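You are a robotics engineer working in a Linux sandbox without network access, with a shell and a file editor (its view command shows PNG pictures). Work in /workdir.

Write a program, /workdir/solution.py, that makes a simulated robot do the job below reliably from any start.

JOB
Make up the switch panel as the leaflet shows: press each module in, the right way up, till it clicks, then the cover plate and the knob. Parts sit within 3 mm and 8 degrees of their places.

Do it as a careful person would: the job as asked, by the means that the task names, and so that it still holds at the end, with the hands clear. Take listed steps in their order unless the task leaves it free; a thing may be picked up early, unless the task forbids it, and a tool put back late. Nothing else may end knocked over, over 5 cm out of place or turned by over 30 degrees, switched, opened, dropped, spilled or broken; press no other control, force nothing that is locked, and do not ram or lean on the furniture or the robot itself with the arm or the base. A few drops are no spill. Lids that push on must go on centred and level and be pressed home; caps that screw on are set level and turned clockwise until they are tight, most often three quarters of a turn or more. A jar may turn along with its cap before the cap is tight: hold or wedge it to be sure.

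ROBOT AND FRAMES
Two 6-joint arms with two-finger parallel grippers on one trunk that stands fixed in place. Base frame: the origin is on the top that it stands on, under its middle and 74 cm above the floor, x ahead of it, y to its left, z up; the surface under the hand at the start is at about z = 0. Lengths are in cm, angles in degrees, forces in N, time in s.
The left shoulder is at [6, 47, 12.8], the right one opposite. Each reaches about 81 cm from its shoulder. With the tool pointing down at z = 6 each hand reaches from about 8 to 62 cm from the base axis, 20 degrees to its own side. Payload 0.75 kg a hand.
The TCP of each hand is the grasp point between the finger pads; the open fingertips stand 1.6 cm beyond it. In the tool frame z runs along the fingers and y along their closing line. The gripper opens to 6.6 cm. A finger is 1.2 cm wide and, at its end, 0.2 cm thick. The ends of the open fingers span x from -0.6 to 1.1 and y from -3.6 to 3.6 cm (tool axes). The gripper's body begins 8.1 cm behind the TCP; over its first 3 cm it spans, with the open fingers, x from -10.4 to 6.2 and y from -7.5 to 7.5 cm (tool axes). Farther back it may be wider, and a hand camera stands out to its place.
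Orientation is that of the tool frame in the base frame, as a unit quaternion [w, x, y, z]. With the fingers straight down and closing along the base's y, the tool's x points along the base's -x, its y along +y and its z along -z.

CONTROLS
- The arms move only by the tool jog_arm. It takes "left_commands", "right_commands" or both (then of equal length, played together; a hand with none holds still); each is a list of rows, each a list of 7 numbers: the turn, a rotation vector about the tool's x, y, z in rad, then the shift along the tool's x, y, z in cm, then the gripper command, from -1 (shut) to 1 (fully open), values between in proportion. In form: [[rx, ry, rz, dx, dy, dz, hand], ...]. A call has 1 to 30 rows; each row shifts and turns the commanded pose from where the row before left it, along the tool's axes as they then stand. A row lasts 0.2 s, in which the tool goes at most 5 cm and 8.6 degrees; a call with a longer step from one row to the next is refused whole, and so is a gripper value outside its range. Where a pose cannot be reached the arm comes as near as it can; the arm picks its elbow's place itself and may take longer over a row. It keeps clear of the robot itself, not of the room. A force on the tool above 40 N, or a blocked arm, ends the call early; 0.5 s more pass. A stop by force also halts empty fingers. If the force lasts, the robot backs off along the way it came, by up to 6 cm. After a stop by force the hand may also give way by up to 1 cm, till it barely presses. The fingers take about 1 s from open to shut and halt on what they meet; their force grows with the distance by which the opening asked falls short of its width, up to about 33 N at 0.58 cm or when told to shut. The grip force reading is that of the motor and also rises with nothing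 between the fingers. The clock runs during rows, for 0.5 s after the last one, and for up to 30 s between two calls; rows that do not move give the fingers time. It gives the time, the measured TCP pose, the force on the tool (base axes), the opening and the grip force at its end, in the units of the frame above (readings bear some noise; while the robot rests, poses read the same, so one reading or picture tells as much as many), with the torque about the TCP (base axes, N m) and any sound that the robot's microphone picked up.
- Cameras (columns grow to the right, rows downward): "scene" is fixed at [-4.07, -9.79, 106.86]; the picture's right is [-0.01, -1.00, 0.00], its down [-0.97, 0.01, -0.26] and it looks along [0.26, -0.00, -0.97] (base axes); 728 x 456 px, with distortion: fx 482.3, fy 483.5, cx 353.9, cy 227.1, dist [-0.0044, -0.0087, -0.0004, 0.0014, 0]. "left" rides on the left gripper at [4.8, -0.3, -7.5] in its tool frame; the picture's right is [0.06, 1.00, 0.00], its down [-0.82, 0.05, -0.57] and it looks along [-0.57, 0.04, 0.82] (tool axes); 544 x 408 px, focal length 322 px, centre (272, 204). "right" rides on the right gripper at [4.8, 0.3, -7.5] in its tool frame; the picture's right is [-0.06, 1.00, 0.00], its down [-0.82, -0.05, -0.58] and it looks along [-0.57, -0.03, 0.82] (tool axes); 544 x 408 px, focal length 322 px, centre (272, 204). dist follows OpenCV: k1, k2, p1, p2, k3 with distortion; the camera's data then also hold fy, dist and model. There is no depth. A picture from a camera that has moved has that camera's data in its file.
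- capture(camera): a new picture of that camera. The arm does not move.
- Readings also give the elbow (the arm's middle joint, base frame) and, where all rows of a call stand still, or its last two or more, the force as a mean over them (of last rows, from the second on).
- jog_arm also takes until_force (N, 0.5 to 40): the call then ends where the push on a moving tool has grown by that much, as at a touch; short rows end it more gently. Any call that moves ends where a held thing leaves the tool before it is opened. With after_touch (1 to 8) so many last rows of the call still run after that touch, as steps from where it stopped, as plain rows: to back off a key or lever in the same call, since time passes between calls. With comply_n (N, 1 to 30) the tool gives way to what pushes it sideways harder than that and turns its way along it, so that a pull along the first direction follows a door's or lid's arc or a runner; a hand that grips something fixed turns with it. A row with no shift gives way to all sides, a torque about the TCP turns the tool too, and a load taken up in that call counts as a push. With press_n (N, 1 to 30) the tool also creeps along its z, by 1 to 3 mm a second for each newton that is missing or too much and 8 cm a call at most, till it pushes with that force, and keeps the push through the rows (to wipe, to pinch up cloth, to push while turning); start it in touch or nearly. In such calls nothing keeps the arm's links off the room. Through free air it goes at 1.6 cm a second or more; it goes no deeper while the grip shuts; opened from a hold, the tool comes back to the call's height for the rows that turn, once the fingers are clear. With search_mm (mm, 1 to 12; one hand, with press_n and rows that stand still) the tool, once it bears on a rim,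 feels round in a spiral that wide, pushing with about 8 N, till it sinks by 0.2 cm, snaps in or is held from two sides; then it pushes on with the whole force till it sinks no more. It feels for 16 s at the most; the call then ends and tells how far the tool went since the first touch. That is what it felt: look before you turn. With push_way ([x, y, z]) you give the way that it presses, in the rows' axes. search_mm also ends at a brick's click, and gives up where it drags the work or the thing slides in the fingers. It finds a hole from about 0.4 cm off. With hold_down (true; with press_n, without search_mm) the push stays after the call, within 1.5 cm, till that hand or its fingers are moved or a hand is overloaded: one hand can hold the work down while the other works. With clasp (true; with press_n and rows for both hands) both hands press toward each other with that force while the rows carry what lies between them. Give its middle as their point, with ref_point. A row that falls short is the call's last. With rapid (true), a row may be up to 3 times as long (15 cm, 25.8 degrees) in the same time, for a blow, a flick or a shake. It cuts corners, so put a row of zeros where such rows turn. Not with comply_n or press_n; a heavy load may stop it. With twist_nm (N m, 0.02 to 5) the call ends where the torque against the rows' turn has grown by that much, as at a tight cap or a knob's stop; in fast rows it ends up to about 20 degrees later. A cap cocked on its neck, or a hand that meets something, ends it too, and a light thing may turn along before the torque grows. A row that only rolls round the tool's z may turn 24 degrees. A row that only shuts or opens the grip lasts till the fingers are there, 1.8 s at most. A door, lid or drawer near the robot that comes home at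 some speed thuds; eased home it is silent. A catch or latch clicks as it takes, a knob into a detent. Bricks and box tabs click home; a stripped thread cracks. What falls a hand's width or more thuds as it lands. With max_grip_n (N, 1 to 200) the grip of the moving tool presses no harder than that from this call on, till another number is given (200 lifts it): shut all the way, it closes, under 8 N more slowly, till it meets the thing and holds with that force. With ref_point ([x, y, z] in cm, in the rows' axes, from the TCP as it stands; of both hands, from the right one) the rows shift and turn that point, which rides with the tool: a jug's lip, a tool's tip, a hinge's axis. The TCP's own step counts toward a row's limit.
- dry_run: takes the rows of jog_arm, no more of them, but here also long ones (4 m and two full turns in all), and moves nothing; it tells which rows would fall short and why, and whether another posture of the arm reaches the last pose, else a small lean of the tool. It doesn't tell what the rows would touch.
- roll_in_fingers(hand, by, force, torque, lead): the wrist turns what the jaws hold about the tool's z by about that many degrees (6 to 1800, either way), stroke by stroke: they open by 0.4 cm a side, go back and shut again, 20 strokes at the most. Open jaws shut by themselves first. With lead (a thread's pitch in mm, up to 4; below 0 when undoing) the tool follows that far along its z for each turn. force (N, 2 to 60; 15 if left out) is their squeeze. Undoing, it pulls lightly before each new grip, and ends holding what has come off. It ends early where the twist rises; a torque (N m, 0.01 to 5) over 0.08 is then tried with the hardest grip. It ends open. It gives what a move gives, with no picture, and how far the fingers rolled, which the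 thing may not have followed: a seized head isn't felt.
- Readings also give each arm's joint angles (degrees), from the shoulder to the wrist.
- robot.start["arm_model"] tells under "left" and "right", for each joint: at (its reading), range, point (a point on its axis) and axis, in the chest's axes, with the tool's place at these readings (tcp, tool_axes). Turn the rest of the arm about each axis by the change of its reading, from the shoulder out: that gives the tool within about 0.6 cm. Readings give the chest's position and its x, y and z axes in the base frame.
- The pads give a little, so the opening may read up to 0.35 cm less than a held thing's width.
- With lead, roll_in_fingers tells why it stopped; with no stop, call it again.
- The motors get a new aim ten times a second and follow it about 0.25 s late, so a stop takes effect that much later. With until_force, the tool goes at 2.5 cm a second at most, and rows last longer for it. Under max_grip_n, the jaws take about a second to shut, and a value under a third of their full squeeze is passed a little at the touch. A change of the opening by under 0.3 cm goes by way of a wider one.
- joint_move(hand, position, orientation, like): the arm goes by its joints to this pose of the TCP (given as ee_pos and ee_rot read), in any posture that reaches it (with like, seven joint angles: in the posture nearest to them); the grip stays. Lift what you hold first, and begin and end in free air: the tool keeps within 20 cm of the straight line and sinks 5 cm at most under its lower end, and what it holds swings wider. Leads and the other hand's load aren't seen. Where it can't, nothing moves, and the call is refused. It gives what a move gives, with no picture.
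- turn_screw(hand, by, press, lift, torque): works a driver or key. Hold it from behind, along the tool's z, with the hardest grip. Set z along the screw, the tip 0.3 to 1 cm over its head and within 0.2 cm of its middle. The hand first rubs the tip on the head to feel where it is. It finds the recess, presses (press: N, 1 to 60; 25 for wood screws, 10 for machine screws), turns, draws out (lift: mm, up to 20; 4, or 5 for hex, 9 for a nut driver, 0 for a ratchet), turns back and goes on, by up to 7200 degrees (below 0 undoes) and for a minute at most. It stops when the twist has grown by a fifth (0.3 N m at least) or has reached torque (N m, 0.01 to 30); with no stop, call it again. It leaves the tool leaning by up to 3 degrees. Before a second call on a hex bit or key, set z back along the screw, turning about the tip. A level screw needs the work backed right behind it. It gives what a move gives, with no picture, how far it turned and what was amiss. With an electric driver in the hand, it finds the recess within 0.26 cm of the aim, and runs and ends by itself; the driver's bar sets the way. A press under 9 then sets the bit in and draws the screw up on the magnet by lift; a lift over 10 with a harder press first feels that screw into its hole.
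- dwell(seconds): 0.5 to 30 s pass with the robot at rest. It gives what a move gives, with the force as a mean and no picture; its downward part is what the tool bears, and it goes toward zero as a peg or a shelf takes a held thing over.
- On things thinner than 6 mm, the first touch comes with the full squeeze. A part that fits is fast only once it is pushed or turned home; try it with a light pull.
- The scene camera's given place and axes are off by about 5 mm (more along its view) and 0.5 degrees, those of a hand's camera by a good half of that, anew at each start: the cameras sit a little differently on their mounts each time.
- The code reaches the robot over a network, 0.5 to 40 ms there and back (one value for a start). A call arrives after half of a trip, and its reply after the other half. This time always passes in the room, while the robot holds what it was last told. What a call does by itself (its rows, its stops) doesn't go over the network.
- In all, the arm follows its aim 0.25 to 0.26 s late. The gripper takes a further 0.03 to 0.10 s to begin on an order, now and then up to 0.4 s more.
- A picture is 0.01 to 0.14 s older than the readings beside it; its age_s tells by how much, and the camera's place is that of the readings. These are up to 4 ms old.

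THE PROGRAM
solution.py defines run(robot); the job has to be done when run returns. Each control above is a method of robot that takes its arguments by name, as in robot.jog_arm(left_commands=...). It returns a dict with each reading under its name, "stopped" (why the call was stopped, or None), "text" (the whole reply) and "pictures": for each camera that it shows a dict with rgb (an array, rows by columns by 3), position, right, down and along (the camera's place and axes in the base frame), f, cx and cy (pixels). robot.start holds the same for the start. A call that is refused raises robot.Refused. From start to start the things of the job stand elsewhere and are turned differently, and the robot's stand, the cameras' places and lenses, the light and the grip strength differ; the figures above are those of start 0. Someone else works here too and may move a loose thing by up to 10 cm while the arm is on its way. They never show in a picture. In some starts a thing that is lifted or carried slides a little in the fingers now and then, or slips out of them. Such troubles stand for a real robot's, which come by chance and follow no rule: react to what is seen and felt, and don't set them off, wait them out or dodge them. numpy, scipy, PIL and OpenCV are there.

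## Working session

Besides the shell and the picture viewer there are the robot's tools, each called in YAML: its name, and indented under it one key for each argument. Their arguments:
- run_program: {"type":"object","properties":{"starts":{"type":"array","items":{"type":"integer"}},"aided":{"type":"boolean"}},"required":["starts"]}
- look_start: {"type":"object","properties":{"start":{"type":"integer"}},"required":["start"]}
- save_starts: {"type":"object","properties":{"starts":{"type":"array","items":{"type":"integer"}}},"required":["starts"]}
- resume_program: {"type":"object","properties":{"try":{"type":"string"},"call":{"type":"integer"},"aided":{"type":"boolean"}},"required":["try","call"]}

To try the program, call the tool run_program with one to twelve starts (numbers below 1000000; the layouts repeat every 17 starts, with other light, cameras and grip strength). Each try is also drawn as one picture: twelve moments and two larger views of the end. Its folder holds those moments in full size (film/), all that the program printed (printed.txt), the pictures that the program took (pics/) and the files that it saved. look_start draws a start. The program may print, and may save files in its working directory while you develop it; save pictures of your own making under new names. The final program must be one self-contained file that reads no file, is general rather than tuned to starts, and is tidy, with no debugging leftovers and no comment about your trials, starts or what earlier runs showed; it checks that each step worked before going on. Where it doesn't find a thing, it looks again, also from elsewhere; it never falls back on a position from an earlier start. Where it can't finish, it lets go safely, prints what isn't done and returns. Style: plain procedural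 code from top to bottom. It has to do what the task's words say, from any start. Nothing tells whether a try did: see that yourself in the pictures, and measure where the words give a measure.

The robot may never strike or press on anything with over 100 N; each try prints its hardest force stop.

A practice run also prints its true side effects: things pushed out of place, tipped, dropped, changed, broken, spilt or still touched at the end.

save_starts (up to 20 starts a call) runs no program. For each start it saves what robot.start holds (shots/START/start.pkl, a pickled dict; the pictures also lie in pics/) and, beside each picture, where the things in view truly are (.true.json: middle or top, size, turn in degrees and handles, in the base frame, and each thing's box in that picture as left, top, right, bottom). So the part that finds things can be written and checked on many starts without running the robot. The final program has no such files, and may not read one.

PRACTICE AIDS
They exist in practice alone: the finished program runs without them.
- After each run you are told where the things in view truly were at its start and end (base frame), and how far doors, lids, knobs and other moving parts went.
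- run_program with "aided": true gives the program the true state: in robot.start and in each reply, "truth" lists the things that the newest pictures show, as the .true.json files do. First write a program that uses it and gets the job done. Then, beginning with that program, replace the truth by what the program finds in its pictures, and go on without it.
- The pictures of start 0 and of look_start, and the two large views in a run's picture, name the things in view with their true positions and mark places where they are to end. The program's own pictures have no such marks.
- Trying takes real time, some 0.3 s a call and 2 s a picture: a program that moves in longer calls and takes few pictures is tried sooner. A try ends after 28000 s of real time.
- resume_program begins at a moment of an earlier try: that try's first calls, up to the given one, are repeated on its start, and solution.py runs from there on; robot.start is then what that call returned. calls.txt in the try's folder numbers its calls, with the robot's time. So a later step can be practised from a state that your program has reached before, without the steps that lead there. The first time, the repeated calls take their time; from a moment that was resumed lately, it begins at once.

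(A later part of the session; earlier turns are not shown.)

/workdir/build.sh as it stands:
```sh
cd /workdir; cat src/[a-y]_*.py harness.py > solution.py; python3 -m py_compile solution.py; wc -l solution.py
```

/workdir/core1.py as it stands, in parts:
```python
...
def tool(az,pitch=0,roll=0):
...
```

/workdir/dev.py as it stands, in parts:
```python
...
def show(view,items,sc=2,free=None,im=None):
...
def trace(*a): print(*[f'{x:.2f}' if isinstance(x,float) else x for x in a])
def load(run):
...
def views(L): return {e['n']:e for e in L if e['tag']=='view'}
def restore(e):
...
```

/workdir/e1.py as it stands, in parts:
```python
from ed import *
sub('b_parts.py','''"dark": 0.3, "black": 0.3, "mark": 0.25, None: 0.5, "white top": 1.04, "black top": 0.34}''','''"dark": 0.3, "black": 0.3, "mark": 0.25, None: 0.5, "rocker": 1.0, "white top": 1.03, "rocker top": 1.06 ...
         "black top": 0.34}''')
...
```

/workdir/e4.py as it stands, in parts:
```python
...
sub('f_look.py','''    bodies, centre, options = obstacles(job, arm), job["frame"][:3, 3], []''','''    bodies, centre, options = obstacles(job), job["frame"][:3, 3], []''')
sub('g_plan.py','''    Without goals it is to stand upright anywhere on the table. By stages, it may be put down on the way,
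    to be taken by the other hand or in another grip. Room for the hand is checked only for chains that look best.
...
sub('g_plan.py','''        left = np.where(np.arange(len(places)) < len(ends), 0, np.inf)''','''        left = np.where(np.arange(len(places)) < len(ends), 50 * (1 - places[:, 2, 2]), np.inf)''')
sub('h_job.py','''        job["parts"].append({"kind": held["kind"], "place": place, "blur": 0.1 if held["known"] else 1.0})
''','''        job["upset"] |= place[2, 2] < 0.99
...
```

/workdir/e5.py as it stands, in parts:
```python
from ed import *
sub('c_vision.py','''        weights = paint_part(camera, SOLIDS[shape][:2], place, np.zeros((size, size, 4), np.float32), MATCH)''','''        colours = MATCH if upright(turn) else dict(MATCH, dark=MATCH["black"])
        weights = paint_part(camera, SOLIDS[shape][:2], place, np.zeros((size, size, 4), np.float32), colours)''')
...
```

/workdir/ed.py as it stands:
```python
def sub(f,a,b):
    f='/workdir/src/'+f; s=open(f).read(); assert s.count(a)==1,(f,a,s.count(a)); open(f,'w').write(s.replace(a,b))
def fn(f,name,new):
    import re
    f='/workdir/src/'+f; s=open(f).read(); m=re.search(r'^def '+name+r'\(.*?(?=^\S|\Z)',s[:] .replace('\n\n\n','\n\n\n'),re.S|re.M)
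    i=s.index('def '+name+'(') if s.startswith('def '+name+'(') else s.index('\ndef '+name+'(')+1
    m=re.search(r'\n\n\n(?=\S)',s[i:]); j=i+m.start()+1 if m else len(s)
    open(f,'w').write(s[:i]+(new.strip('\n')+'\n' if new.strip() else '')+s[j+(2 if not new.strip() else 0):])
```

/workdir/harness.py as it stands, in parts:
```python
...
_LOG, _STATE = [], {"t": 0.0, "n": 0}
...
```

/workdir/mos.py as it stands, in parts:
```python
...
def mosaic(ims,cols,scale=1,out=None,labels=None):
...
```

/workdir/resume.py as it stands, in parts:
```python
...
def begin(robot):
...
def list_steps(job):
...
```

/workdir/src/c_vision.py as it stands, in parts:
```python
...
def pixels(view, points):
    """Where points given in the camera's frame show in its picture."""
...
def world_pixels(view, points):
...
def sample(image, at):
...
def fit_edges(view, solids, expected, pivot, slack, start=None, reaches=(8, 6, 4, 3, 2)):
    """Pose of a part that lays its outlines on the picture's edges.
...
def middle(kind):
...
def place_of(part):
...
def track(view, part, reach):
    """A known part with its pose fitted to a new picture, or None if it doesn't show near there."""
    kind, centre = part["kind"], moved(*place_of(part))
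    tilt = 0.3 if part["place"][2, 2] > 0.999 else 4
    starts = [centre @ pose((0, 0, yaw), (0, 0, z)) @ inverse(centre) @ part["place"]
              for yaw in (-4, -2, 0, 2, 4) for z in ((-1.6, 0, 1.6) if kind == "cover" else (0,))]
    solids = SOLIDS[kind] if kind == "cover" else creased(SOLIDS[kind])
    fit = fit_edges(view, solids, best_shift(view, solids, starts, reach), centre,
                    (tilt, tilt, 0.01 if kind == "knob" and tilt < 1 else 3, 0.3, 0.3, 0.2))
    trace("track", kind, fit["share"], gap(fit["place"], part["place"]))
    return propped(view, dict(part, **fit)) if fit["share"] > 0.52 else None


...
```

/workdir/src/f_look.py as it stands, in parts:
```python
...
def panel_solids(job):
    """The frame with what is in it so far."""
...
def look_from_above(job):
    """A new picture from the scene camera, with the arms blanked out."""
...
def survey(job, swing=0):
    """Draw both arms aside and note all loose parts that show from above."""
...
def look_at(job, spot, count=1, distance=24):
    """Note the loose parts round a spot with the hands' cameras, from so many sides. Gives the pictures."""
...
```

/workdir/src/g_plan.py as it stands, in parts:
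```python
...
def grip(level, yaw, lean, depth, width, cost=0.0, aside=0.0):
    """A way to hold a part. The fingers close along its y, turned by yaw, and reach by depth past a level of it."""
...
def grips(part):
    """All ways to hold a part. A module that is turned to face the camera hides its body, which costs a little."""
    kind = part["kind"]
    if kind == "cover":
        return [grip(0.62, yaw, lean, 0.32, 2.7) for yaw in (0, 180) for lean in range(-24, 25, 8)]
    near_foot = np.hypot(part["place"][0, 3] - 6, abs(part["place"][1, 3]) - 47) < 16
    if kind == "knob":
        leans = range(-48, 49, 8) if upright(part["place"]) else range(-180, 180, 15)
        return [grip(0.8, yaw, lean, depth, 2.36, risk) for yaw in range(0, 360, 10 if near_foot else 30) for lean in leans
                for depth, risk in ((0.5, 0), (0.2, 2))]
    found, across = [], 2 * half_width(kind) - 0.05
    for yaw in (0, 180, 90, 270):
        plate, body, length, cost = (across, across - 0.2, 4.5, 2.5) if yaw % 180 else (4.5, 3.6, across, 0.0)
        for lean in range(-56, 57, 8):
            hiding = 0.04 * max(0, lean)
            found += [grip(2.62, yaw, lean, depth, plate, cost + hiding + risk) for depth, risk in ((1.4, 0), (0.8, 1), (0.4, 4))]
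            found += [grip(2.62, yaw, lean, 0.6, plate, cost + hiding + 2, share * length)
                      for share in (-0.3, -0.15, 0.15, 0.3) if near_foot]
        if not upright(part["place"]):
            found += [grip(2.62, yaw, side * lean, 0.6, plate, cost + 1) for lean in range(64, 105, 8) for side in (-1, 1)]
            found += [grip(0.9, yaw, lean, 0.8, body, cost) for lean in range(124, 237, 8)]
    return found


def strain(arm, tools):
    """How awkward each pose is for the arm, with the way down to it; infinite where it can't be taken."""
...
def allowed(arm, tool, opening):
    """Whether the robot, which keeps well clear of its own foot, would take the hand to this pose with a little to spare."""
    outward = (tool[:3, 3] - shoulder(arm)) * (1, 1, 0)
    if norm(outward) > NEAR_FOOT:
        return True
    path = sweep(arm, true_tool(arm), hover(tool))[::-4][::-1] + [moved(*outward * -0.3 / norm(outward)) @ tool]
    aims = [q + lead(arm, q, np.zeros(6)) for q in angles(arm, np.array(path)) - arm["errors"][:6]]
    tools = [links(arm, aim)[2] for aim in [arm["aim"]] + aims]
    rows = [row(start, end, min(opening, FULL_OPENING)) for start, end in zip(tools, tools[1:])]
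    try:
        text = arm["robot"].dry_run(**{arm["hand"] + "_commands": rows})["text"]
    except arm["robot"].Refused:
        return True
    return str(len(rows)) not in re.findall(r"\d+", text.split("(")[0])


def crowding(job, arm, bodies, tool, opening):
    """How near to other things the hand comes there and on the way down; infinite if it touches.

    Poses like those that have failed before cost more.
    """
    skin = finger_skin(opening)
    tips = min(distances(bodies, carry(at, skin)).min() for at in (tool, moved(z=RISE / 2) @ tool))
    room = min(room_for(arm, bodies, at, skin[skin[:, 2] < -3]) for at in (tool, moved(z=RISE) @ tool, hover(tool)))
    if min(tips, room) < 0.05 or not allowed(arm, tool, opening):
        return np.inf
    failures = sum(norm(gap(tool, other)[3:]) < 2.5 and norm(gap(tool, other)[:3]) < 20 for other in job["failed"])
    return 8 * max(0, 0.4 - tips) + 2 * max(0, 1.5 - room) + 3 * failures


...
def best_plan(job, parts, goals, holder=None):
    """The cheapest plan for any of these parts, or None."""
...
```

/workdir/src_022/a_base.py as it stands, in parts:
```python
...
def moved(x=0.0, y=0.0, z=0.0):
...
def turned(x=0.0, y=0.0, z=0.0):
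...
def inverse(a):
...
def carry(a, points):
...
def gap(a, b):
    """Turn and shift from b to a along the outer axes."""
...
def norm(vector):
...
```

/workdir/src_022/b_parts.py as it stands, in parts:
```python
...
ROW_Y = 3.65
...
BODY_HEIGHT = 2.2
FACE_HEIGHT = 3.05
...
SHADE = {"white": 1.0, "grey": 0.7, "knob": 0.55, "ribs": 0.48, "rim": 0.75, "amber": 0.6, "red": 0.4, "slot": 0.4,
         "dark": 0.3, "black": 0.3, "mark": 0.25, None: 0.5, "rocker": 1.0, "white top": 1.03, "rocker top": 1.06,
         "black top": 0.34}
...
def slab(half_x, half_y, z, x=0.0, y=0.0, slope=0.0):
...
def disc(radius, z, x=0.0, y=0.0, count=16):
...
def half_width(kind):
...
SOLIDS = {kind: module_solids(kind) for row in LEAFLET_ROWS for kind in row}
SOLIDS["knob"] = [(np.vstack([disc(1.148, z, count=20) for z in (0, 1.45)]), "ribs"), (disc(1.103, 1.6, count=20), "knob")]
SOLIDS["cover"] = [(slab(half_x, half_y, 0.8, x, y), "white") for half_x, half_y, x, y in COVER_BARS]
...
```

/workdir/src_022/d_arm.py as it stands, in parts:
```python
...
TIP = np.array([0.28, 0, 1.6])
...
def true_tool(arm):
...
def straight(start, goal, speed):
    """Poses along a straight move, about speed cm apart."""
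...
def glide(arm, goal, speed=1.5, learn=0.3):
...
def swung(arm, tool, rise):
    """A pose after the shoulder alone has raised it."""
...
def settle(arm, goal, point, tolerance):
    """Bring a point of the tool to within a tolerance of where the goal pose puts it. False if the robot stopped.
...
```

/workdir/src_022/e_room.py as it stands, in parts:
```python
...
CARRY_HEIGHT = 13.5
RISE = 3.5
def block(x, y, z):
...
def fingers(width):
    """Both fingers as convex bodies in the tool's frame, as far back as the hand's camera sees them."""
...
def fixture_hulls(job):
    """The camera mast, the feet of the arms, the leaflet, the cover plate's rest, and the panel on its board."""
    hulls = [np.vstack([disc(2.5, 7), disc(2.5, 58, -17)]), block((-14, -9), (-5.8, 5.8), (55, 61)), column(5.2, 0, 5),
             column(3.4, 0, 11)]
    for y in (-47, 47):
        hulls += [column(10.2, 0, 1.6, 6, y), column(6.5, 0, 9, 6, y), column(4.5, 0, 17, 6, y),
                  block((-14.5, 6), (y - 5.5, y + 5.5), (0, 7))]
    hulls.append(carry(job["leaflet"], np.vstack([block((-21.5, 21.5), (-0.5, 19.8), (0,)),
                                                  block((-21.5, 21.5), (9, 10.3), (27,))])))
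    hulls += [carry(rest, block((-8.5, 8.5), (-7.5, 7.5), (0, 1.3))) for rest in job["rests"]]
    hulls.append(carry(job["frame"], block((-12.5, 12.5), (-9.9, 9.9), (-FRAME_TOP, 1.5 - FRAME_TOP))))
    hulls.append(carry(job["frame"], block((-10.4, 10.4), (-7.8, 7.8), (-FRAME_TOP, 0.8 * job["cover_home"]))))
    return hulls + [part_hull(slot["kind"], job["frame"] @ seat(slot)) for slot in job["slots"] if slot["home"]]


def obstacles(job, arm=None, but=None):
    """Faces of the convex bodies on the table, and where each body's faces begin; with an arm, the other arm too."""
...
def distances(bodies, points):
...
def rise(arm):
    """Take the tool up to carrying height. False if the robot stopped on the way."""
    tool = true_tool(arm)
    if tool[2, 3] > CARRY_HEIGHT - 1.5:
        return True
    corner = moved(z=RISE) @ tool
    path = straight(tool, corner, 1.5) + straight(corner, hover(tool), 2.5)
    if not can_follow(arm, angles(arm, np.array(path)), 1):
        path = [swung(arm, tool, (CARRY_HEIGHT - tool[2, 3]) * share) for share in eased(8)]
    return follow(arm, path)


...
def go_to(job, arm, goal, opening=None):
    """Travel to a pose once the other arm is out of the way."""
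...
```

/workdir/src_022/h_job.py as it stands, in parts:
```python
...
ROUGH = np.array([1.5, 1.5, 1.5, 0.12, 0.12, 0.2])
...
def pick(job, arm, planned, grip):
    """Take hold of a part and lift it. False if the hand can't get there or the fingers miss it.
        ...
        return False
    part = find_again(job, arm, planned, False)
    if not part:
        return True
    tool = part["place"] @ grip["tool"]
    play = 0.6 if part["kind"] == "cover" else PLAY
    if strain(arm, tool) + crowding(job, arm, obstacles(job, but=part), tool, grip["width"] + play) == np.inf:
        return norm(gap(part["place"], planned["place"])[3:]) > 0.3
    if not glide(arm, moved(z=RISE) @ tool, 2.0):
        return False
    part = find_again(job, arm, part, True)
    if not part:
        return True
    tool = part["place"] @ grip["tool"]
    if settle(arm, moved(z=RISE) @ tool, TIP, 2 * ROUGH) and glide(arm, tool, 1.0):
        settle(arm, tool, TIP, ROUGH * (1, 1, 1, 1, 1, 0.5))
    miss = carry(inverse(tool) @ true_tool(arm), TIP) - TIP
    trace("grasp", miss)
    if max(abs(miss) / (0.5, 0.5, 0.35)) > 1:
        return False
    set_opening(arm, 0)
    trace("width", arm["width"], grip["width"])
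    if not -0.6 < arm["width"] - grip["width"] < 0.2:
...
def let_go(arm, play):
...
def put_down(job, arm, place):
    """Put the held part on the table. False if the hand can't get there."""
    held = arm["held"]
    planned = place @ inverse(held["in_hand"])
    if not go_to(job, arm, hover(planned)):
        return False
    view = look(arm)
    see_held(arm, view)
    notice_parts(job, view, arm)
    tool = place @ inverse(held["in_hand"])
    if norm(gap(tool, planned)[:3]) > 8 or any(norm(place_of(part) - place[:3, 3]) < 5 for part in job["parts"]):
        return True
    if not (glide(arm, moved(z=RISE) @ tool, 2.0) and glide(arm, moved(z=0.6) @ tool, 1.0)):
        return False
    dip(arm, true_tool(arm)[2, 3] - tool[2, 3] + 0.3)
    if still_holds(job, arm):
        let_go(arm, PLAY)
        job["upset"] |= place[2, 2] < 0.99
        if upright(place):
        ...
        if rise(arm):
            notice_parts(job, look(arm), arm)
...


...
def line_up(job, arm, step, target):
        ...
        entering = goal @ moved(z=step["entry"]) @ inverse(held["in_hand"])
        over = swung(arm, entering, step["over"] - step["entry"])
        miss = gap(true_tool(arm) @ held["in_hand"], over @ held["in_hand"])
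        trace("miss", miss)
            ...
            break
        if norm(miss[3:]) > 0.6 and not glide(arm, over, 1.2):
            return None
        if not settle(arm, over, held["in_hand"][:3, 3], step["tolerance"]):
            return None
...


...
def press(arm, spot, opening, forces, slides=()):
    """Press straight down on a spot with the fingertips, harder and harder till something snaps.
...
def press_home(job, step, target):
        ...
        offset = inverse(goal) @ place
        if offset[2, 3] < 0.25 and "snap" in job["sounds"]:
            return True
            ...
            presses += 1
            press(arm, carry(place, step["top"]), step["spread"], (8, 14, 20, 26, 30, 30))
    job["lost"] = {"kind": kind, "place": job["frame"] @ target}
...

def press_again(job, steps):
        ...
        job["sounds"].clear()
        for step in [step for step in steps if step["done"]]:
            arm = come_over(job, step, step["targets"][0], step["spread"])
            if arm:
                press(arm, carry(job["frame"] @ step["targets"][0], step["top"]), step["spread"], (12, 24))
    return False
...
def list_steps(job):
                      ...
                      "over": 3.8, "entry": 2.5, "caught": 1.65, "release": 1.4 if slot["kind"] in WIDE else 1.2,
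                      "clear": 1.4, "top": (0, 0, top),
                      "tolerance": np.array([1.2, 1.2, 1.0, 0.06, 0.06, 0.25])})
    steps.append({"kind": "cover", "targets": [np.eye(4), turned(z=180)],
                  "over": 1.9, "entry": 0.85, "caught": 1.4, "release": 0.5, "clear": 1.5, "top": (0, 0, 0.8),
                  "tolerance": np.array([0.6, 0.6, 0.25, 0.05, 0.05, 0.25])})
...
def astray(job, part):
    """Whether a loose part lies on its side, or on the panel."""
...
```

View /workdir/v/a.png

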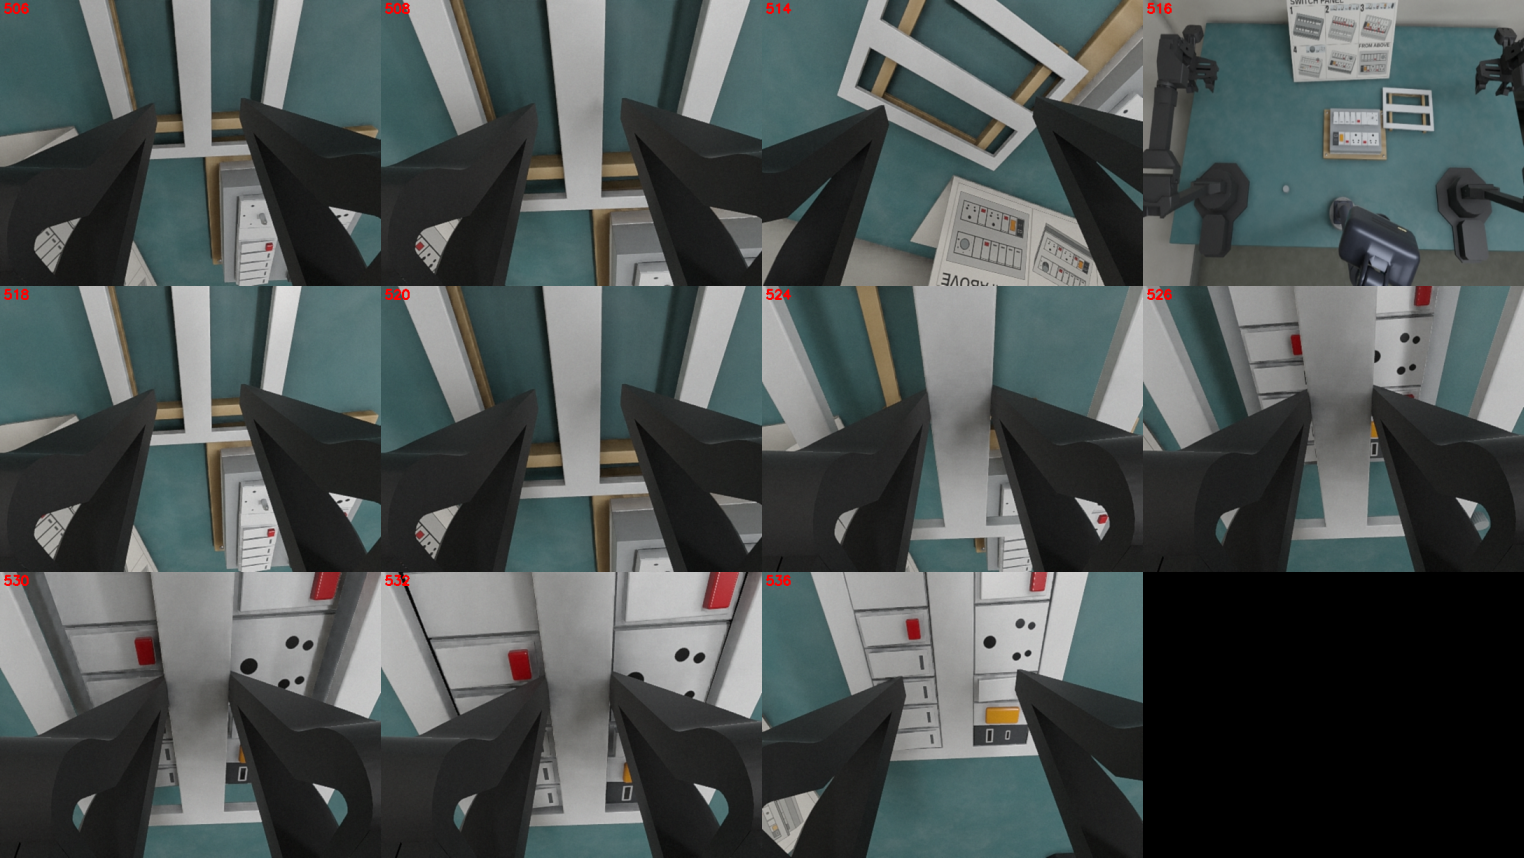

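```bash
cd /workdir && grep -n "RISE" src/*.py | cut -c1-170 && python3 - <<'E'
from ed import *
fn('e_room.py','hover','''
def over(tool, height=RISE):
    """Where a low pose (or each of many) is come at from: straight above it, but from farther out near an arm's foot."""
    x, y, closing = tool[..., 0, 3] - 6, tool[..., 1, 3] - 47 * np.sign(tool[..., 1, 3]), tool[..., :3, 1]
    way = np.stack([x, y, 0 * x], -1) * (np.clip((18 - np.hypot(x, y)) / 6, 0, 0.7) / np.hypot(x, y))[..., None]
    result = tool.copy()
    result[..., :3, 3] += height * (way - closing * (way * closing).sum(-1, keepdims=True) + (0, 0, 1))
    return result


def hover(tool):
    """The pose at carrying height that leads to a low pose (or each of many): first over it, then back along the fingers."""
    result = over(tool)
    back = np.maximum(0, CARRY_HEIGHT - result[..., 2:3, 3]) / np.maximum(-result[..., 2:3, 2], 0.3)
    result[..., :3, 3] -= back * result[..., :3, 2]
    return result
''')
sub('e_room.py','''    corner = moved(z=RISE) @ tool
    path = straight(tool, corner, 1.5) + straight(corner, hover(tool), 2.5)
''','''    path = straight(tool, over(tool), 1.5) + straight(over(tool), hover(tool), 2.5)
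''')
sub('e_room.py','block((-8.5, 8.5), (-7.5, 7.5), (0, 1.3))','block((-8.5, 8.5), (-8, 8), (0, 0.9))')
sub('g_plan.py','''[::-4][::-1] + [moved(*outward * -0.3 / norm(outward)) @ tool]
''','''[::-4][::-1]
    path += [moved(*outward * -0.5 / norm(outward)) @ low for low in (over(tool), tool)]
''')
sub('g_plan.py','''    return str(len(rows)) not in re.findall(r"\\d+", text.split("(")[0])''','''    return all(int(number) < len(rows) - 1 for number in re.findall(r"\\d+", text.split("(")[0]))''')
sub('g_plan.py','(tool, moved(z=RISE / 2) @ tool))','(tool, over(tool, RISE / 2)))')
sub('g_plan.py','(tool, moved(z=RISE) @ tool, hover(tool))','(tool, over(tool), hover(tool))')
sub('g_plan.py','''        return [grip(0.62, yaw, lean, 0.32, 2.7) for yaw in (0, 180) for lean in range(-24, 25, 8)]''',
'''        return [grip(0.4, yaw, lean, depth, 2.7, risk, aside) for yaw in (0, 180) for lean in range(-32, 33, 8)
                for depth, risk in ((0.65, 0), (0.1, 4)) for aside in (0, -1.5, 1.5, -3, 3)]''')
sub('h_job.py','if not glide(arm, moved(z=RISE) @ tool, 2.0):','if not glide(arm, over(tool), 2.0):')
sub('h_job.py','settle(arm, moved(z=RISE) @ tool, TIP, 2 * ROUGH)','settle(arm, over(tool), TIP, 2 * ROUGH)')
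sub('h_job.py','(glide(arm, moved(z=RISE) @ tool, 2.0) and glide(arm, moved(z=0.6) @ tool, 1.0))','(glide(arm, over(tool), 2.0) and glide(arm, over(tool, 0.6), 1.0))')
sub('h_job.py','''        over = swung(arm, entering, step["over"] - step["entry"])
        miss = gap(true_tool(arm) @ held["in_hand"], over @ held["in_hand"])''','''        ready = swung(arm, entering, step["over"] - step["entry"])
        miss = gap(true_tool(arm) @ held["in_hand"], ready @ held["in_hand"])''')
sub('h_job.py','not glide(arm, over, 1.2)','not glide(arm, ready, 1.2)')
sub('h_job.py','settle(arm, over, held','settle(arm, ready, held')
sub('h_job.py','"over": 1.9, "entry": 0.85, "caught": 1.4, "release": 0.5, "clear": 1.5,','"over": 2.2, "entry": 0.85, "caught": 1.8, "release": 0.95, "clear": 2.2,')
sub('h_job.py','''        if offset[2, 3] < 0.25 and "snap" in job["sounds"]:''','''        if offset[2, 3] < (0.8 if kind == "knob" else 0.25) and "snap" in job["sounds"]:''')
sub('h_job.py','''            press(arm, carry(place, step["top"]), step["spread"], (8, 14, 20, 26, 30, 30))''','''            forces = (8, 14, 20, 26, 30, 30) if "slot" in step else (8, 14, 18)
            press(arm, carry((goal if kind == "knob" else place), step["top"]), step["spread"], forces)''')
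sub('h_job.py','''        for step in [step for step in steps if step["done"]]:''','''        for step in [step for step in steps if step["done"] and not (step["kind"] == "regulator" and steps[-1]["done"])]:''')
sub('h_job.py','step["spread"], (12, 24))','step["spread"], (12, 18))')
sub('h_job.py','''"clear": 1.4, "top": (0, 0, top),''','''"clear": 1.4, "top": (0.2 * (slot["kind"] == "red"), 0, top),''')
sub('c_vision.py','''(tilt, tilt, 0.01 if kind == "knob" and tilt < 1 else 3, 0.3, 0.3, 0.2))''','''(tilt, tilt, 3, 0.3, 0.3, 0.2) if kind != "knob" or tilt > 1 else (tilt, tilt, 0.01, 0.3, 0.3, 0.06))''')
sub('b_parts.py','disc(1.148, z, count=20)','disc(1.165, z, count=20)')
sub('b_parts.py','disc(1.103, 1.6, count=20)','disc(1.119, 1.6, count=20)')
E
grep -n "tool\[:3, 3\] += spot" -A4 src/h_job.py
```

```text
src/e_room.py:5:RISE = 3.5
src/e_room.py:86:    result = moved(z=RISE) @ tool
src/e_room.py:97:    corner = moved(z=RISE) @ tool
src/g_plan.py:77:    tips = min(distances(bodies, carry(at, skin)).min() for at in (tool, moved(z=RISE / 2) @ tool))
src/g_plan.py:78:    room = min(room_for(arm, bodies, at, skin[skin[:, 2] < -3]) for at in (tool, moved(z=RISE) @ tool, hover(tool)))
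src/h_job.py:64:    if not glide(arm, moved(z=RISE) @ tool, 2.0):
src/h_job.py:70:    if settle(arm, moved(z=RISE) @ tool, TIP, 2 * ROUGH) and glide(arm, tool, 1.0):
src/h_job.py:108:    if not (glide(arm, moved(z=RISE) @ tool, 2.0) and glide(arm, moved(z=0.6) @ tool, 1.0)):
src/h_job.py:215:    going = (set_opening(arm, opening) and glide(arm, moved(z=RISE - 0.6) @ tool, 2.0) and glide(arm, tool, 1.0)
src/h_job.py:226:    glide(arm, moved(z=RISE + 1) @ true_tool(arm), 1.5, 0.0)
213:    tool[:3, 3] += spot + (0, 0, 0.6) - carry(tool, TIP)
214-    down = (-tool[2, :3]).tolist()
215-    going = (set_opening(arm, opening) and glide(arm, moved(z=RISE - 0.6) @ tool, 2.0) and glide(arm, tool, 1.0)
216-             and settle(arm, tool, TIP, ROUGH * (2, 2, 2, 1, 1, 1.5)))
217-    for force in forces:
```

```bash
cd /workdir && python3 - <<'E'
from ed import *
sub('h_job.py','carry((goal if kind == "knob" else place), step["top"])','carry(place, step["top"])')
E
cat > hunt.py <<'E'
def layers(solids, local):
    eye = inverse(local)[:3, 3]
    result = []
    for points, paint in solids if eye[2] > max(points[:, 2].max() for points, _ in solids[:2]) else solids[::-1]:
        result.append((points, paint))
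        if paint.endswith("box"):
            for axis, sign in itertools.product(range(3), (-1, 1)):
                along = sign * points[:, axis]
                if sign * eye[axis] - along.max() > 0.12 * norm(eye):
                    result.append((points[along > along.max() - 0.1] + 0.02 * sign * np.eye(3)[axis], f"{paint} {axis}"))
    return result
for _p in ("white","black","dark"):
    SHADE[_p+" box"]={"dark":0.45}.get(_p,SHADE[_p])
    for _a in range(3): SHADE[f"{_p} box {_a}"]=SHADE[_p+" box"]+0.01*(_a+1)
def boxed(kind):
    return [(points, paint + " box" * (paint in ("white","black","dark") and kind != "cover")) for points, paint in SOLIDS[kind]]

def spread_directions(count):
    z, around = (np.arange(count) + 0.5) / count, np.arange(count) * 2.39996
    return np.stack([np.sqrt(1 - z * z) * np.cos(around), np.sqrt(1 - z * z) * np.sin(around), z], 1)
WAYS = spread_directions(64).astype(np.float32)

def wire(kind, spacing):
    """Points along a part's edges, and the way each edge runs."""
    half = half_width(kind)
    if kind == "cover":
        rings = [slab(10.37, 7.77, 0.8), slab(9.08, 2.33, 0.8, y=ROW_Y), slab(9.08, 2.33, 0.8, y=-ROW_Y)]
    elif kind == "knob":
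        rings = [disc(1.165, z, count=12) for z in (0, 1.55)]
    else:
        rings = [slab(half - 0.15, 1.78, z) for z in (0.1, BODY_HEIGHT)] + [slab(half - 0.04, 2.23, z) for z in (BODY_HEIGHT, FACE_HEIGHT)]
    edges = [pair for index, ring in enumerate(rings) for pair in zip(ring, np.roll(ring, 1, 0)) if len(rings) < 4 or index != 1]
    if len(rings) == 4:
        edges += [*zip(*rings[:2]), *zip(*rings[2:])]
    points, ways = [], []
    for a, b in edges:
        count = max(1, round(norm(b - a) / spacing))
        points += [a + (b - a) * (k + 0.5) / count for k in range(count)]
        ways += [(b - a) / norm(b - a)] * count
    return np.array(points) - middle(kind), np.array(ways)

def edge_planes(view, points, blur):
    """For points of the world: how clear an edge shows there, and the normal of the plane through it and the camera."""
    grey = cv2.GaussianBlur(np.log(view["smooth"][..., :2].mean(2) + 20), (0, 0), 0.7)
    slope = (cv2.Sobel(grey, cv2.CV_32F, 1, 0) + 1j * cv2.Sobel(grey, cv2.CV_32F, 0, 1)) / 8
    doubled = slope ** 2 / (abs(slope) ** 2 + EPS ** 2) * view["free"]
    doubled = cv2.GaussianBlur(np.dstack([doubled.real, doubled.imag]).astype(np.float32), (0, 0), blur)
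    local = carry(inverse(view["place"]), points)
    real, imaginary = np.moveaxis(sample(doubled, pixels(view, local)), -1, 0)
    angle = np.arctan2(imaginary, real) / 2
    normals = np.cross(local, np.stack([-np.sin(angle), np.cos(angle), 0 * angle], -1)) @ view["place"][:3, :3].T
    return np.minimum(np.hypot(real, imaginary) * GAIN*max(1,blur/2), 1), (normals / np.linalg.norm(normals, axis=-1, keepdims=True)).astype(np.float32)
EPS=0.012; GAIN=2.0
def vote(views, bodies, kind, spot, top=60):
    step, spacing, turn_step, reach = {"cover": (0.6, 2.0, 5, 26), "knob": (0.25, 0.6, 15, 13)}.get(kind, (0.3, 0.9, 12, 16))
    axis = np.arange(-reach, reach, step)
    grid = np.stack(np.meshgrid(np.arange(-2.4, 12.6, step), axis + spot[1], axis + spot[0], indexing="ij")[::-1], -1)
    room = np.array([distances(bodies, level.reshape(-1, 3)) for level in grid]).ravel()
    grid2 = grid.reshape(-1, len(axis), 3)
    seen = [edge_planes(view, grid2, 0.5 * step * view["f"] / norm(view["place"][:3, 3] - spot)) for view in views]
    free = (room > 0.15) & (grid[..., 2].ravel() > -0.3)
    votes = []
    for way in WAYS:
        each = np.array([clear.ravel() * np.maximum(0, 1 - (normals.reshape(-1, 3) @ way / 0.3) ** 2) for clear, normals in seen], np.float32)
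        votes.append((100 * free * np.sqrt(np.maximum(0,each.sum(0) ** 2 - (each ** 2).sum(0))/2)).astype(np.uint16))
    points, ways = wire(kind, spacing)
    ups = spread_directions(int(20000 / turn_step ** 2))
    ups = ups[ups[:, 2] > 0.7] if kind == "cover" else np.vstack([ups, -ups])
    strides = np.array([1, len(axis), len(axis) ** 2])
    margin = int(np.ceil((11 if kind == "cover" else 3.3) / step))
    zm = int(np.ceil((3.0) / step))
    first = int(zm * strides[2] + margin * (strides[1] + 1)); 
    pad = int(14 / step) * strides[2]
    votes = [np.pad(v, pad) for v in votes]
    count = int(8.4 / step) * strides[2]
    centres = grid.reshape(-1, 3)[first:first + count]
    usable = ((abs(centres - spot)[:, :2] < reach - margin * step).all(1) & (room[first:first + count] > 0.3)).astype(np.uint16)
    found = []
    for up in ups:
        tilt = turned(z=np.degrees(np.arctan2(up[1], up[0]))) @ turned(y=np.degrees(np.arccos(up[2])))
        for roll in range(0, 1 if kind == "knob" else 180, turn_step):
            turn = tilt @ turned(z=roll)
            total = np.zeros(count, np.uint16)
            for offset, way in zip(np.round(carry(turn, points) / step).astype(int) @ strides + first + pad, abs(carry(turn, ways) @ WAYS.T).argmax(1)):
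                total += votes[way][offset:offset + count]
            total *= usable
            best = total.argmax()
            found.append((total[best] / len(points) / 100, moved(*centres[best]) @ turn @ moved(*-middle(kind))))
    found.sort(key=lambda f: -f[0])
    return found

def register(job, view):
    fit = fit_edges(view, panel_solids(job), job["frame"], job["frame"], (0.3, 0.3, 0.5, 0.3, 0.3, 0.2), reaches=(6, 4, 3, 2))
    if fit["share"] > 0.5:
        return dict(view, place=job["frame"] @ inverse(fit["place"]) @ view["place"]), fit["share"]
    return view, fit["share"]
E
cat > t63.py <<'E'
exec(open("dev.py").read()); exec(open("hunt.py").read())
import re
NAMES={'plain':'plain','red':'red-l','blank':'blank','regulator':'fan r','charger':'black','amber':'amber','socket':'socke','knob':'grey ','cover':'white'}
def drops(run):
    L=load(run); V=views(L); T=open(f'runs/{run}/trace.txt').read().split('\n')
    a=[l.split() for l in T if 'DROP ' in l]; b=[int(l.split()[0]) for l in T if 'DROPEND' in l]
    for w,e in zip(a,b):
        ns=[n for n in V if int(w[0])<n<=e and V[n]['hand']]; R=[restore(V[n]) for n in ns]; job=R[-1][1]; kind=w[3]; spot=np.array(w[4:7],float)
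        tr=[t for n in ns for t in V[n]['truth'] if t['name'].startswith(NAMES[kind])]
        yield ns,[r[0] for r in R],job,kind,spot,{tuple(t['centre']):t['tilt'] for t in tr}
if __name__=='__main__':
  ims=[]
  for ns,vs,job,kind,spot,tr in drops(sys.argv[1]):
    t=time.time(); reg=[register(job,v) for v in vs]; vs=[r[0] for r in reg]
    F=vote(vs,obstacles(dict(job,parts=[])),kind,spot)
    print(ns,kind,spot,[round(r[1],2) for r in reg],tr,'%.0fs'%(time.time()-t))
    for s,p in F[:3]+F[10:11]+F[40:41]: print('   %.2f'%s,carry(p,middle(kind)),'tilt %.0f'%np.degrees(np.arccos(p[2,2])))
    for v in vs:
        sc=3; c=world_pixels(v,carry(F[0][1],middle(kind)))*sc; x,y=int(c[0]),int(c[1]); im=show(v,[(boxed(kind),F[0][1])],sc)
        ims.append(cv2.copyMakeBorder(im,1400,1400,1400,1400,0)[y+1400-180:y+1400+180,x+1400-180:x+1400+180].copy())
  mosaic(ims,4,0.9,'v/a.png')
E
python3 t63.py 023_start14
```

```text
[188, 190, 193, 195] red [31.66  4.15  4.  ] [0.92, 0.95, 0.94, 0.94] {(12.1, -2.9, 1.8): 0, (2.5, -6.0, 1.1): 87, (22.2, -30.3, 1.8): 0} 7s
   1.08 [31.26  8.55  7.8 ] tilt 175
   1.06 [41.76 -8.55  2.1 ] tilt 152
   1.03 [41.76 -8.55  2.1 ] tilt 142
   1.00 [42.36 -8.25  3.  ] tilt 132
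   0.95 [42.06 -8.55  3.  ] tilt 48
[207, 210, 213, 216] socket [24.05  3.29  4.  ] [0.84, 0.84, 0.79, 0.82] {(23.6, 7.8, 7.4): 87, (46.8, 37.4, 1.5): 0} 8s
   0.99 [23.65  7.99  7.5 ] tilt 86
   0.87 [29.95  9.49  7.8 ] tilt 150
   0.87 [30.25  9.49  7.8 ] tilt 158
   0.82 [34.15 -8.51  3.6 ] tilt 121
   0.76 [23.65  1.09  7.8 ] tilt 90
[229, 232, 235, 238] regulator [24.54  1.77  4.  ] [0.84, 0.8, 0.77, 0.83] {(13.6, 5.8, 1.9): 151} 8s
   0.89 [32.84 -7.93  3.9 ] tilt 127
   0.88 [30.44  9.47  7.8 ] tilt 169
   0.87 [30.14  7.37  7.8 ] tilt 158
   0.86 [34.04 -8.53  2.7 ] tilt 59
   0.75 [30.14  0.17  8.1 ] tilt 66
[253, 255, 258, 261] blank [24.06  7.47  4.  ] [0.82, 0.76, 0.81, 0.79] {(25.0, 0.4, 6.7): 180} 7s
   1.09 [23.66  7.97  8.4 ] tilt 86
   0.99 [23.66  7.67  8.7 ] tilt 86
   0.92 [25.16  0.47  6.9 ] tilt 175
   0.85 [29.96 -0.73  8.4 ] tilt 66
   0.81 [23.96  7.67  8.1 ] tilt 18
```

View /workdir/v/a.png

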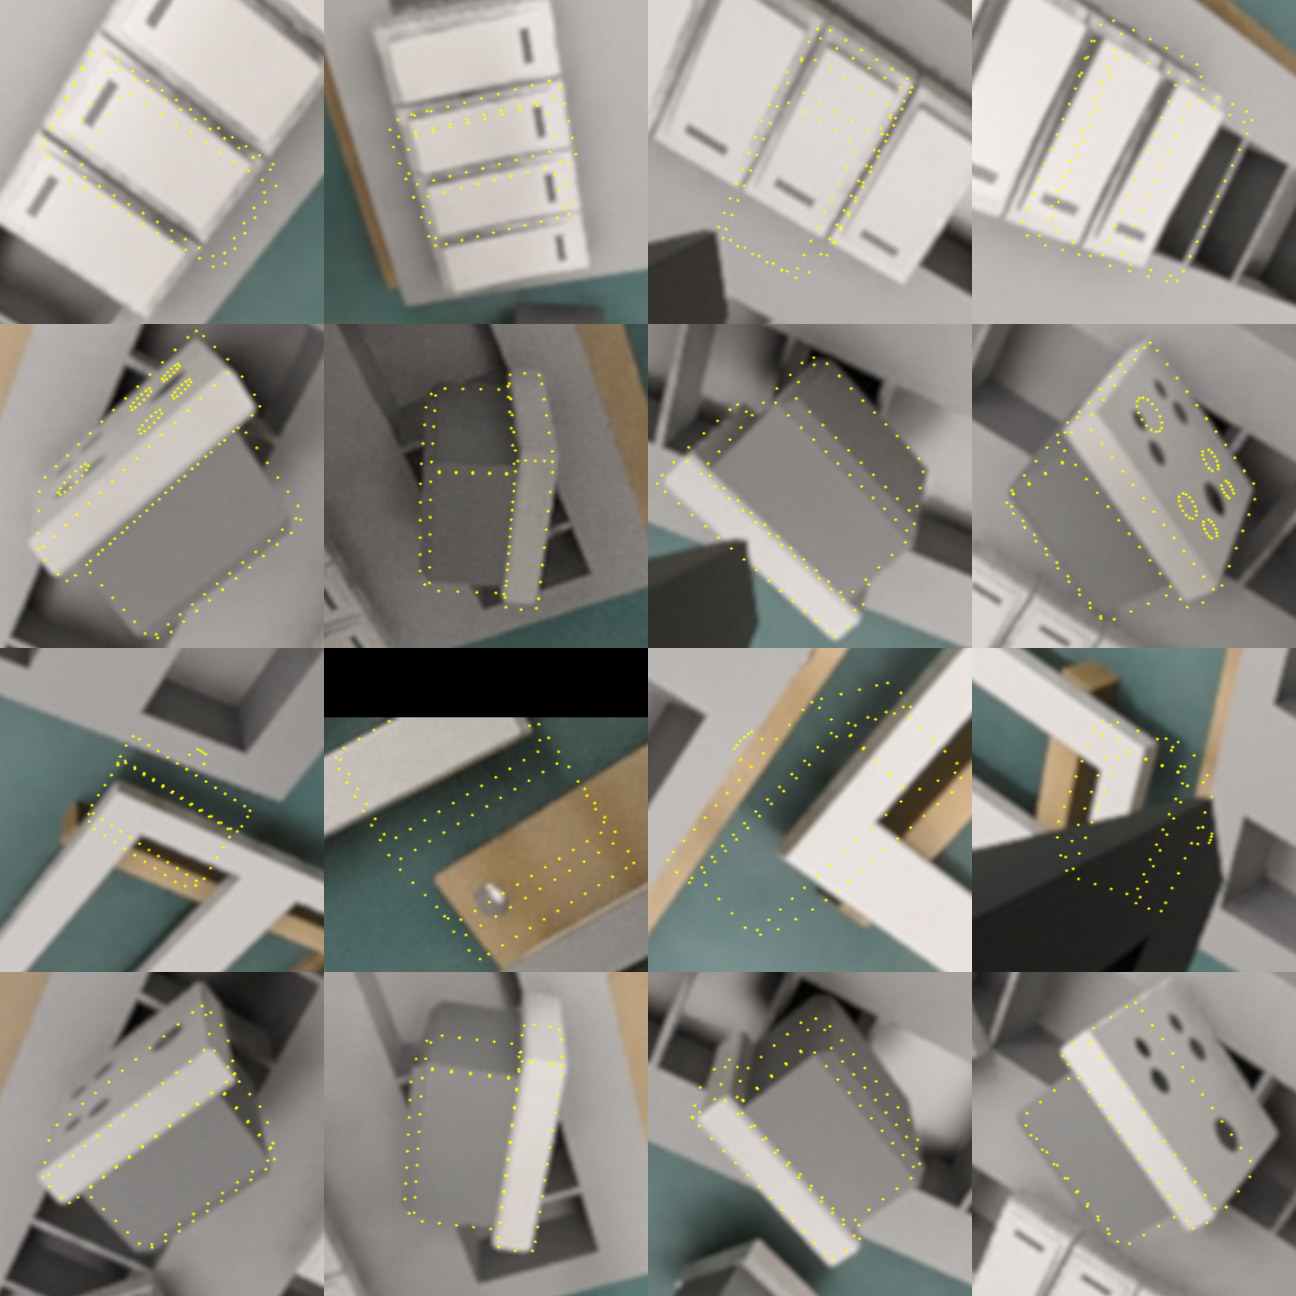

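```bash
cd /workdir && cat > x4.py <<'E'
import os
NAMES={'plain':'plain','red':'red-l','blank':'blank','regulator':'fan r','charger':'black','amber':'amber','socket':'socke','knob':'grey ','cover':'white'}
def _run(robot):
    job=begin(robot); steps=list_steps(job); rng=np.random.default_rng(int.from_bytes(os.urandom(4),'little')); todo=[s for s in steps if not s["done"]]; drops=0
    first=todo[0]; rest=[s for s in todo[1:] if s["kind"]!="cover"]; rng.shuffle(rest)
    for step in [first]+rest+[s for s in todo[1:] if s["kind"]=="cover"]:
        for _ in range(3):
            if any(a["held"] for a in job["arms"]): break
            m=best_plan(job,[p for p in job["parts"] if p["kind"]==step["kind"] and not astray(job,p)],[job["frame"]@t@moved(z=5) for t in step["targets"]])
            if m: pick(job,m["arm"],m["part"],m["grip"])
        arm=next((a for a in job["arms"] if a["held"]),None)
        if not arm: continue
        kind=arm["held"]["kind"]; look_from_above(job); before=[t["centre"] for t in _STATE["last"]["truth"]]
        for _ in range(30):
            xy=rng.uniform(-1,1,2)*((15,12) if kind=="cover" else (12,9.5))
            tool=job["frame"]@moved(*xy,3)@turned(z=rng.normal()*20+180*rng.integers(2))@inverse(arm["held"]["in_hand"])
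            if strain(arm,tool)<np.inf and go_to(job,arm,moved(z=rng.uniform(0,1))@hover(tool)): break
        place=true_tool(arm)@arm["held"]["in_hand"]; spot=carry(place,middle(kind))*(1,1,0)+(0,0,4)
        let_go(arm,2.5); job["upset"]=True; survey(job)
        known=[place_of(p) for p in old] if (old:=_STATE.get("old")) else []
        new=[t for t in _STATE["last"]["truth"] if t["name"].startswith(NAMES[kind]) and all(norm(np.subtract(t["centre"],b))>0.6 for b in before) and (t["tilt"]>3 or abs(t["centre"][2]-4.7)>0.4)]
        if not new: trace("VANISHED",kind,spot); continue
        t=min(new,key=lambda t:norm(t["centre"]-spot)); c=np.array(t["centre"]); x,y,_=carry(inverse(job["frame"]),c)
        trace("LANDED",kind,spot,c,t["tilt"],[(p["kind"],place_of(p).round(1).tolist()) for p in job["parts"] if norm(place_of(p)-c)<3])
        if abs(x)<16 and abs(y)<13.5 or kind=="cover":
            spot=spot if norm((spot-c)[:2])<9 else (c+rng.normal(size=3)*3)*(1,1,0)+(0,0,4)
            trace("DROP",kind,*spot,*c,t["tilt"]); look_at(job,spot,4,30 if kind=="cover" else 24); trace("DROPEND")
E
python3 resume.py 021_start14 182 x4.py
```

```text
1886 solution.py
```

resume_program:
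  try: "021_start14"
  call: 182
  aided: true

```text
start 14: the program ran to its end; ended at 818 s after 188 calls; force stops 0; side effects: none; picture: runs/025_start14/film.png
truly, at the start (base frame, cm): plain rocker module middle [0.8, 14.1, 1.7], turned 57.0 degrees; plain rocker module middle [26.0, -12.0, 1.7], turned -11.0 degrees; plain rocker module middle [31.7, 40.6, 1.7], turned 96.0 degrees; plain rocker module middle [50.8, 25.5, 1.7], turned -83.0 degrees; red-lit rocker module middle [12.1, -3.0, 1.8], turned -83.0 degrees; blank module middle [7.4, 21.7, 1.5], turned 110.0 degrees; fan regulator module middle [46.8, 16.6, 2.1], turned -93.0 degrees; black charger module middle [29.4, 32.2, 1.5], turned -66.0 degrees; amber lamp module middle [12.6, -14.6, 1.7], turned 118.0 degrees; red-lit rocker module middle [20.4, 26.1, 1.8], turned -177.0 degrees; socket module middle [30.7, 22.8, 1.5], turned -105.0 degrees; red-lit rocker module middle [22.2, -30.3, 1.8], turned -123.0 degrees; socket module middle [46.8, 37.4, 1.5], turned 51.0 degrees; grey regulator knob middle [19.7, 34.7, 0.8], turned 167.0 degrees; white cover plate middle [38.3, -20.2, 2.0], turned -95.0 degrees; beech plate rest middle [38.3, -20.2, 0.8], turned -95.0 degrees
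truly, at the end (base frame, cm): plain rocker module middle [31.2, 10.6, 4.7], turned -90.0 degrees; plain rocker module middle [31.2, 8.4, 4.8], turned -90.0 degrees; plain rocker module middle [31.2, 12.9, 4.7], turned -90.0 degrees; plain rocker module middle [31.2, 6.1, 4.7], turned -90.0 degrees; red-lit rocker module middle [12.1, -3.0, 1.8], turned -83.0 degrees; blank module middle [46.5, -2.2, 1.1], turned -37.0 degrees; fan regulator module middle [26.6, -14.1, 2.2], turned -76.0 degrees; black charger module middle [39.6, 0.9, 1.5], turned 173.0 degrees; amber lamp module middle [50.9, 7.0, 2.1], turned -10.0 degrees; red-lit rocker module middle [49.1, 4.0, 1.1], turned -129.0 degrees; socket module middle [25.0, 12.6, 6.7], turned 89.0 degrees; red-lit rocker module middle [50.8, -0.1, 1.8], turned 172.0 degrees; socket module middle [20.5, 10.6, 7.4], turned 91.0 degrees; grey regulator knob middle [24.3, 12.5, 9.1], turned 95.0 degrees; white cover plate middle [29.4, -2.1, 5.9], turned 86.0 degrees; beech plate rest middle [38.3, -20.2, 0.8], turned -95.0 degrees
wall 319 cpu 88 sim 818 calls 370
```

```bash
cd /workdir && grep -E "LANDED|VANISHED" runs/025_start14/trace.txt | cut -c1-160; grep -E "plan .* held" runs/024_start41/trace.txt | cut -c1-40 | tr '\n' ';'
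```

```text
 189  355.0 LANDED red [24.38 -4.64  4.  ] [49.2  3.2  1.1] 87 []
 203  387.9 LANDED socket [32.58 12.32  4.  ] [24.7 12.7  6.7] 180 []
 229  447.8 LANDED knob [24.11 12.68  4.  ] [24.1 12.7  9.1] 0 []
 254  511.7 LANDED amber [35.24 10.15  4.  ] [50.8  6.9  2.1] 77 []
 267  539.0 LANDED red [31.32 -1.54  4.  ] [48.9  3.7  1.1] 87 [('red', [48.8, 4.6, 1.7])]
 281  573.9 LANDED blank [34.03  4.76  4.  ] [46.5 -2.2  1.1] 87 [('blank', [46.8, -2.0, 1.1])]
 294  606.5 LANDED regulator [22.25 -5.21  4.  ] [ 26.6 -14.1   2.2] 87 [('blank', [27.4, -13.6, 1.2])]
 307  632.4 LANDED socket [20.57 14.09  4.  ] [20.5 10.6  7.4] 87 []
 332  696.2 LANDED charger [31.28  5.59  4.  ] [39.6  0.9  1.5] 0 [('charger', [39.8, 1.2, 1.7])]
 358  771.0 LANDED cover [29.1  -2.34  4.  ] [29.4 -2.1  5.9] 6 []
  52  125.3 plan plain 5.01 right held 4;  85  177.6 plan plain 5.73 right held 4; 119  238.0 plan plain 7.22 left held 4.; 154  295.0 plan plain 8.00 left held 4.; 204  385.0 plan red 5.00 right held 4.5; 234  428.3 plan blank 7.77 right held 4; 265  482.3 plan regulator 10.84 left he; 282  516.8 plan regulator 5.41 right he; 316  571.2 plan charger 5.38 left held ; 352  632.2 plan amber 5.03 right held 4; 389  691.9 plan red 6.73 left held 4.50; 424  746.9 plan socket 7.32 left held 4; 472  802.4 plan red 5.95 right held 4.5; 507  860.9 plan socket 10.64 left held ; 525  897.1 plan socket 5.45 right held ; 556  945.9 plan cover 5.04 right held 2; 588 1006.3 plan knob 10.88 left held 2.; 606 1042.5 plan knob 5.02 right held 2.;
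```

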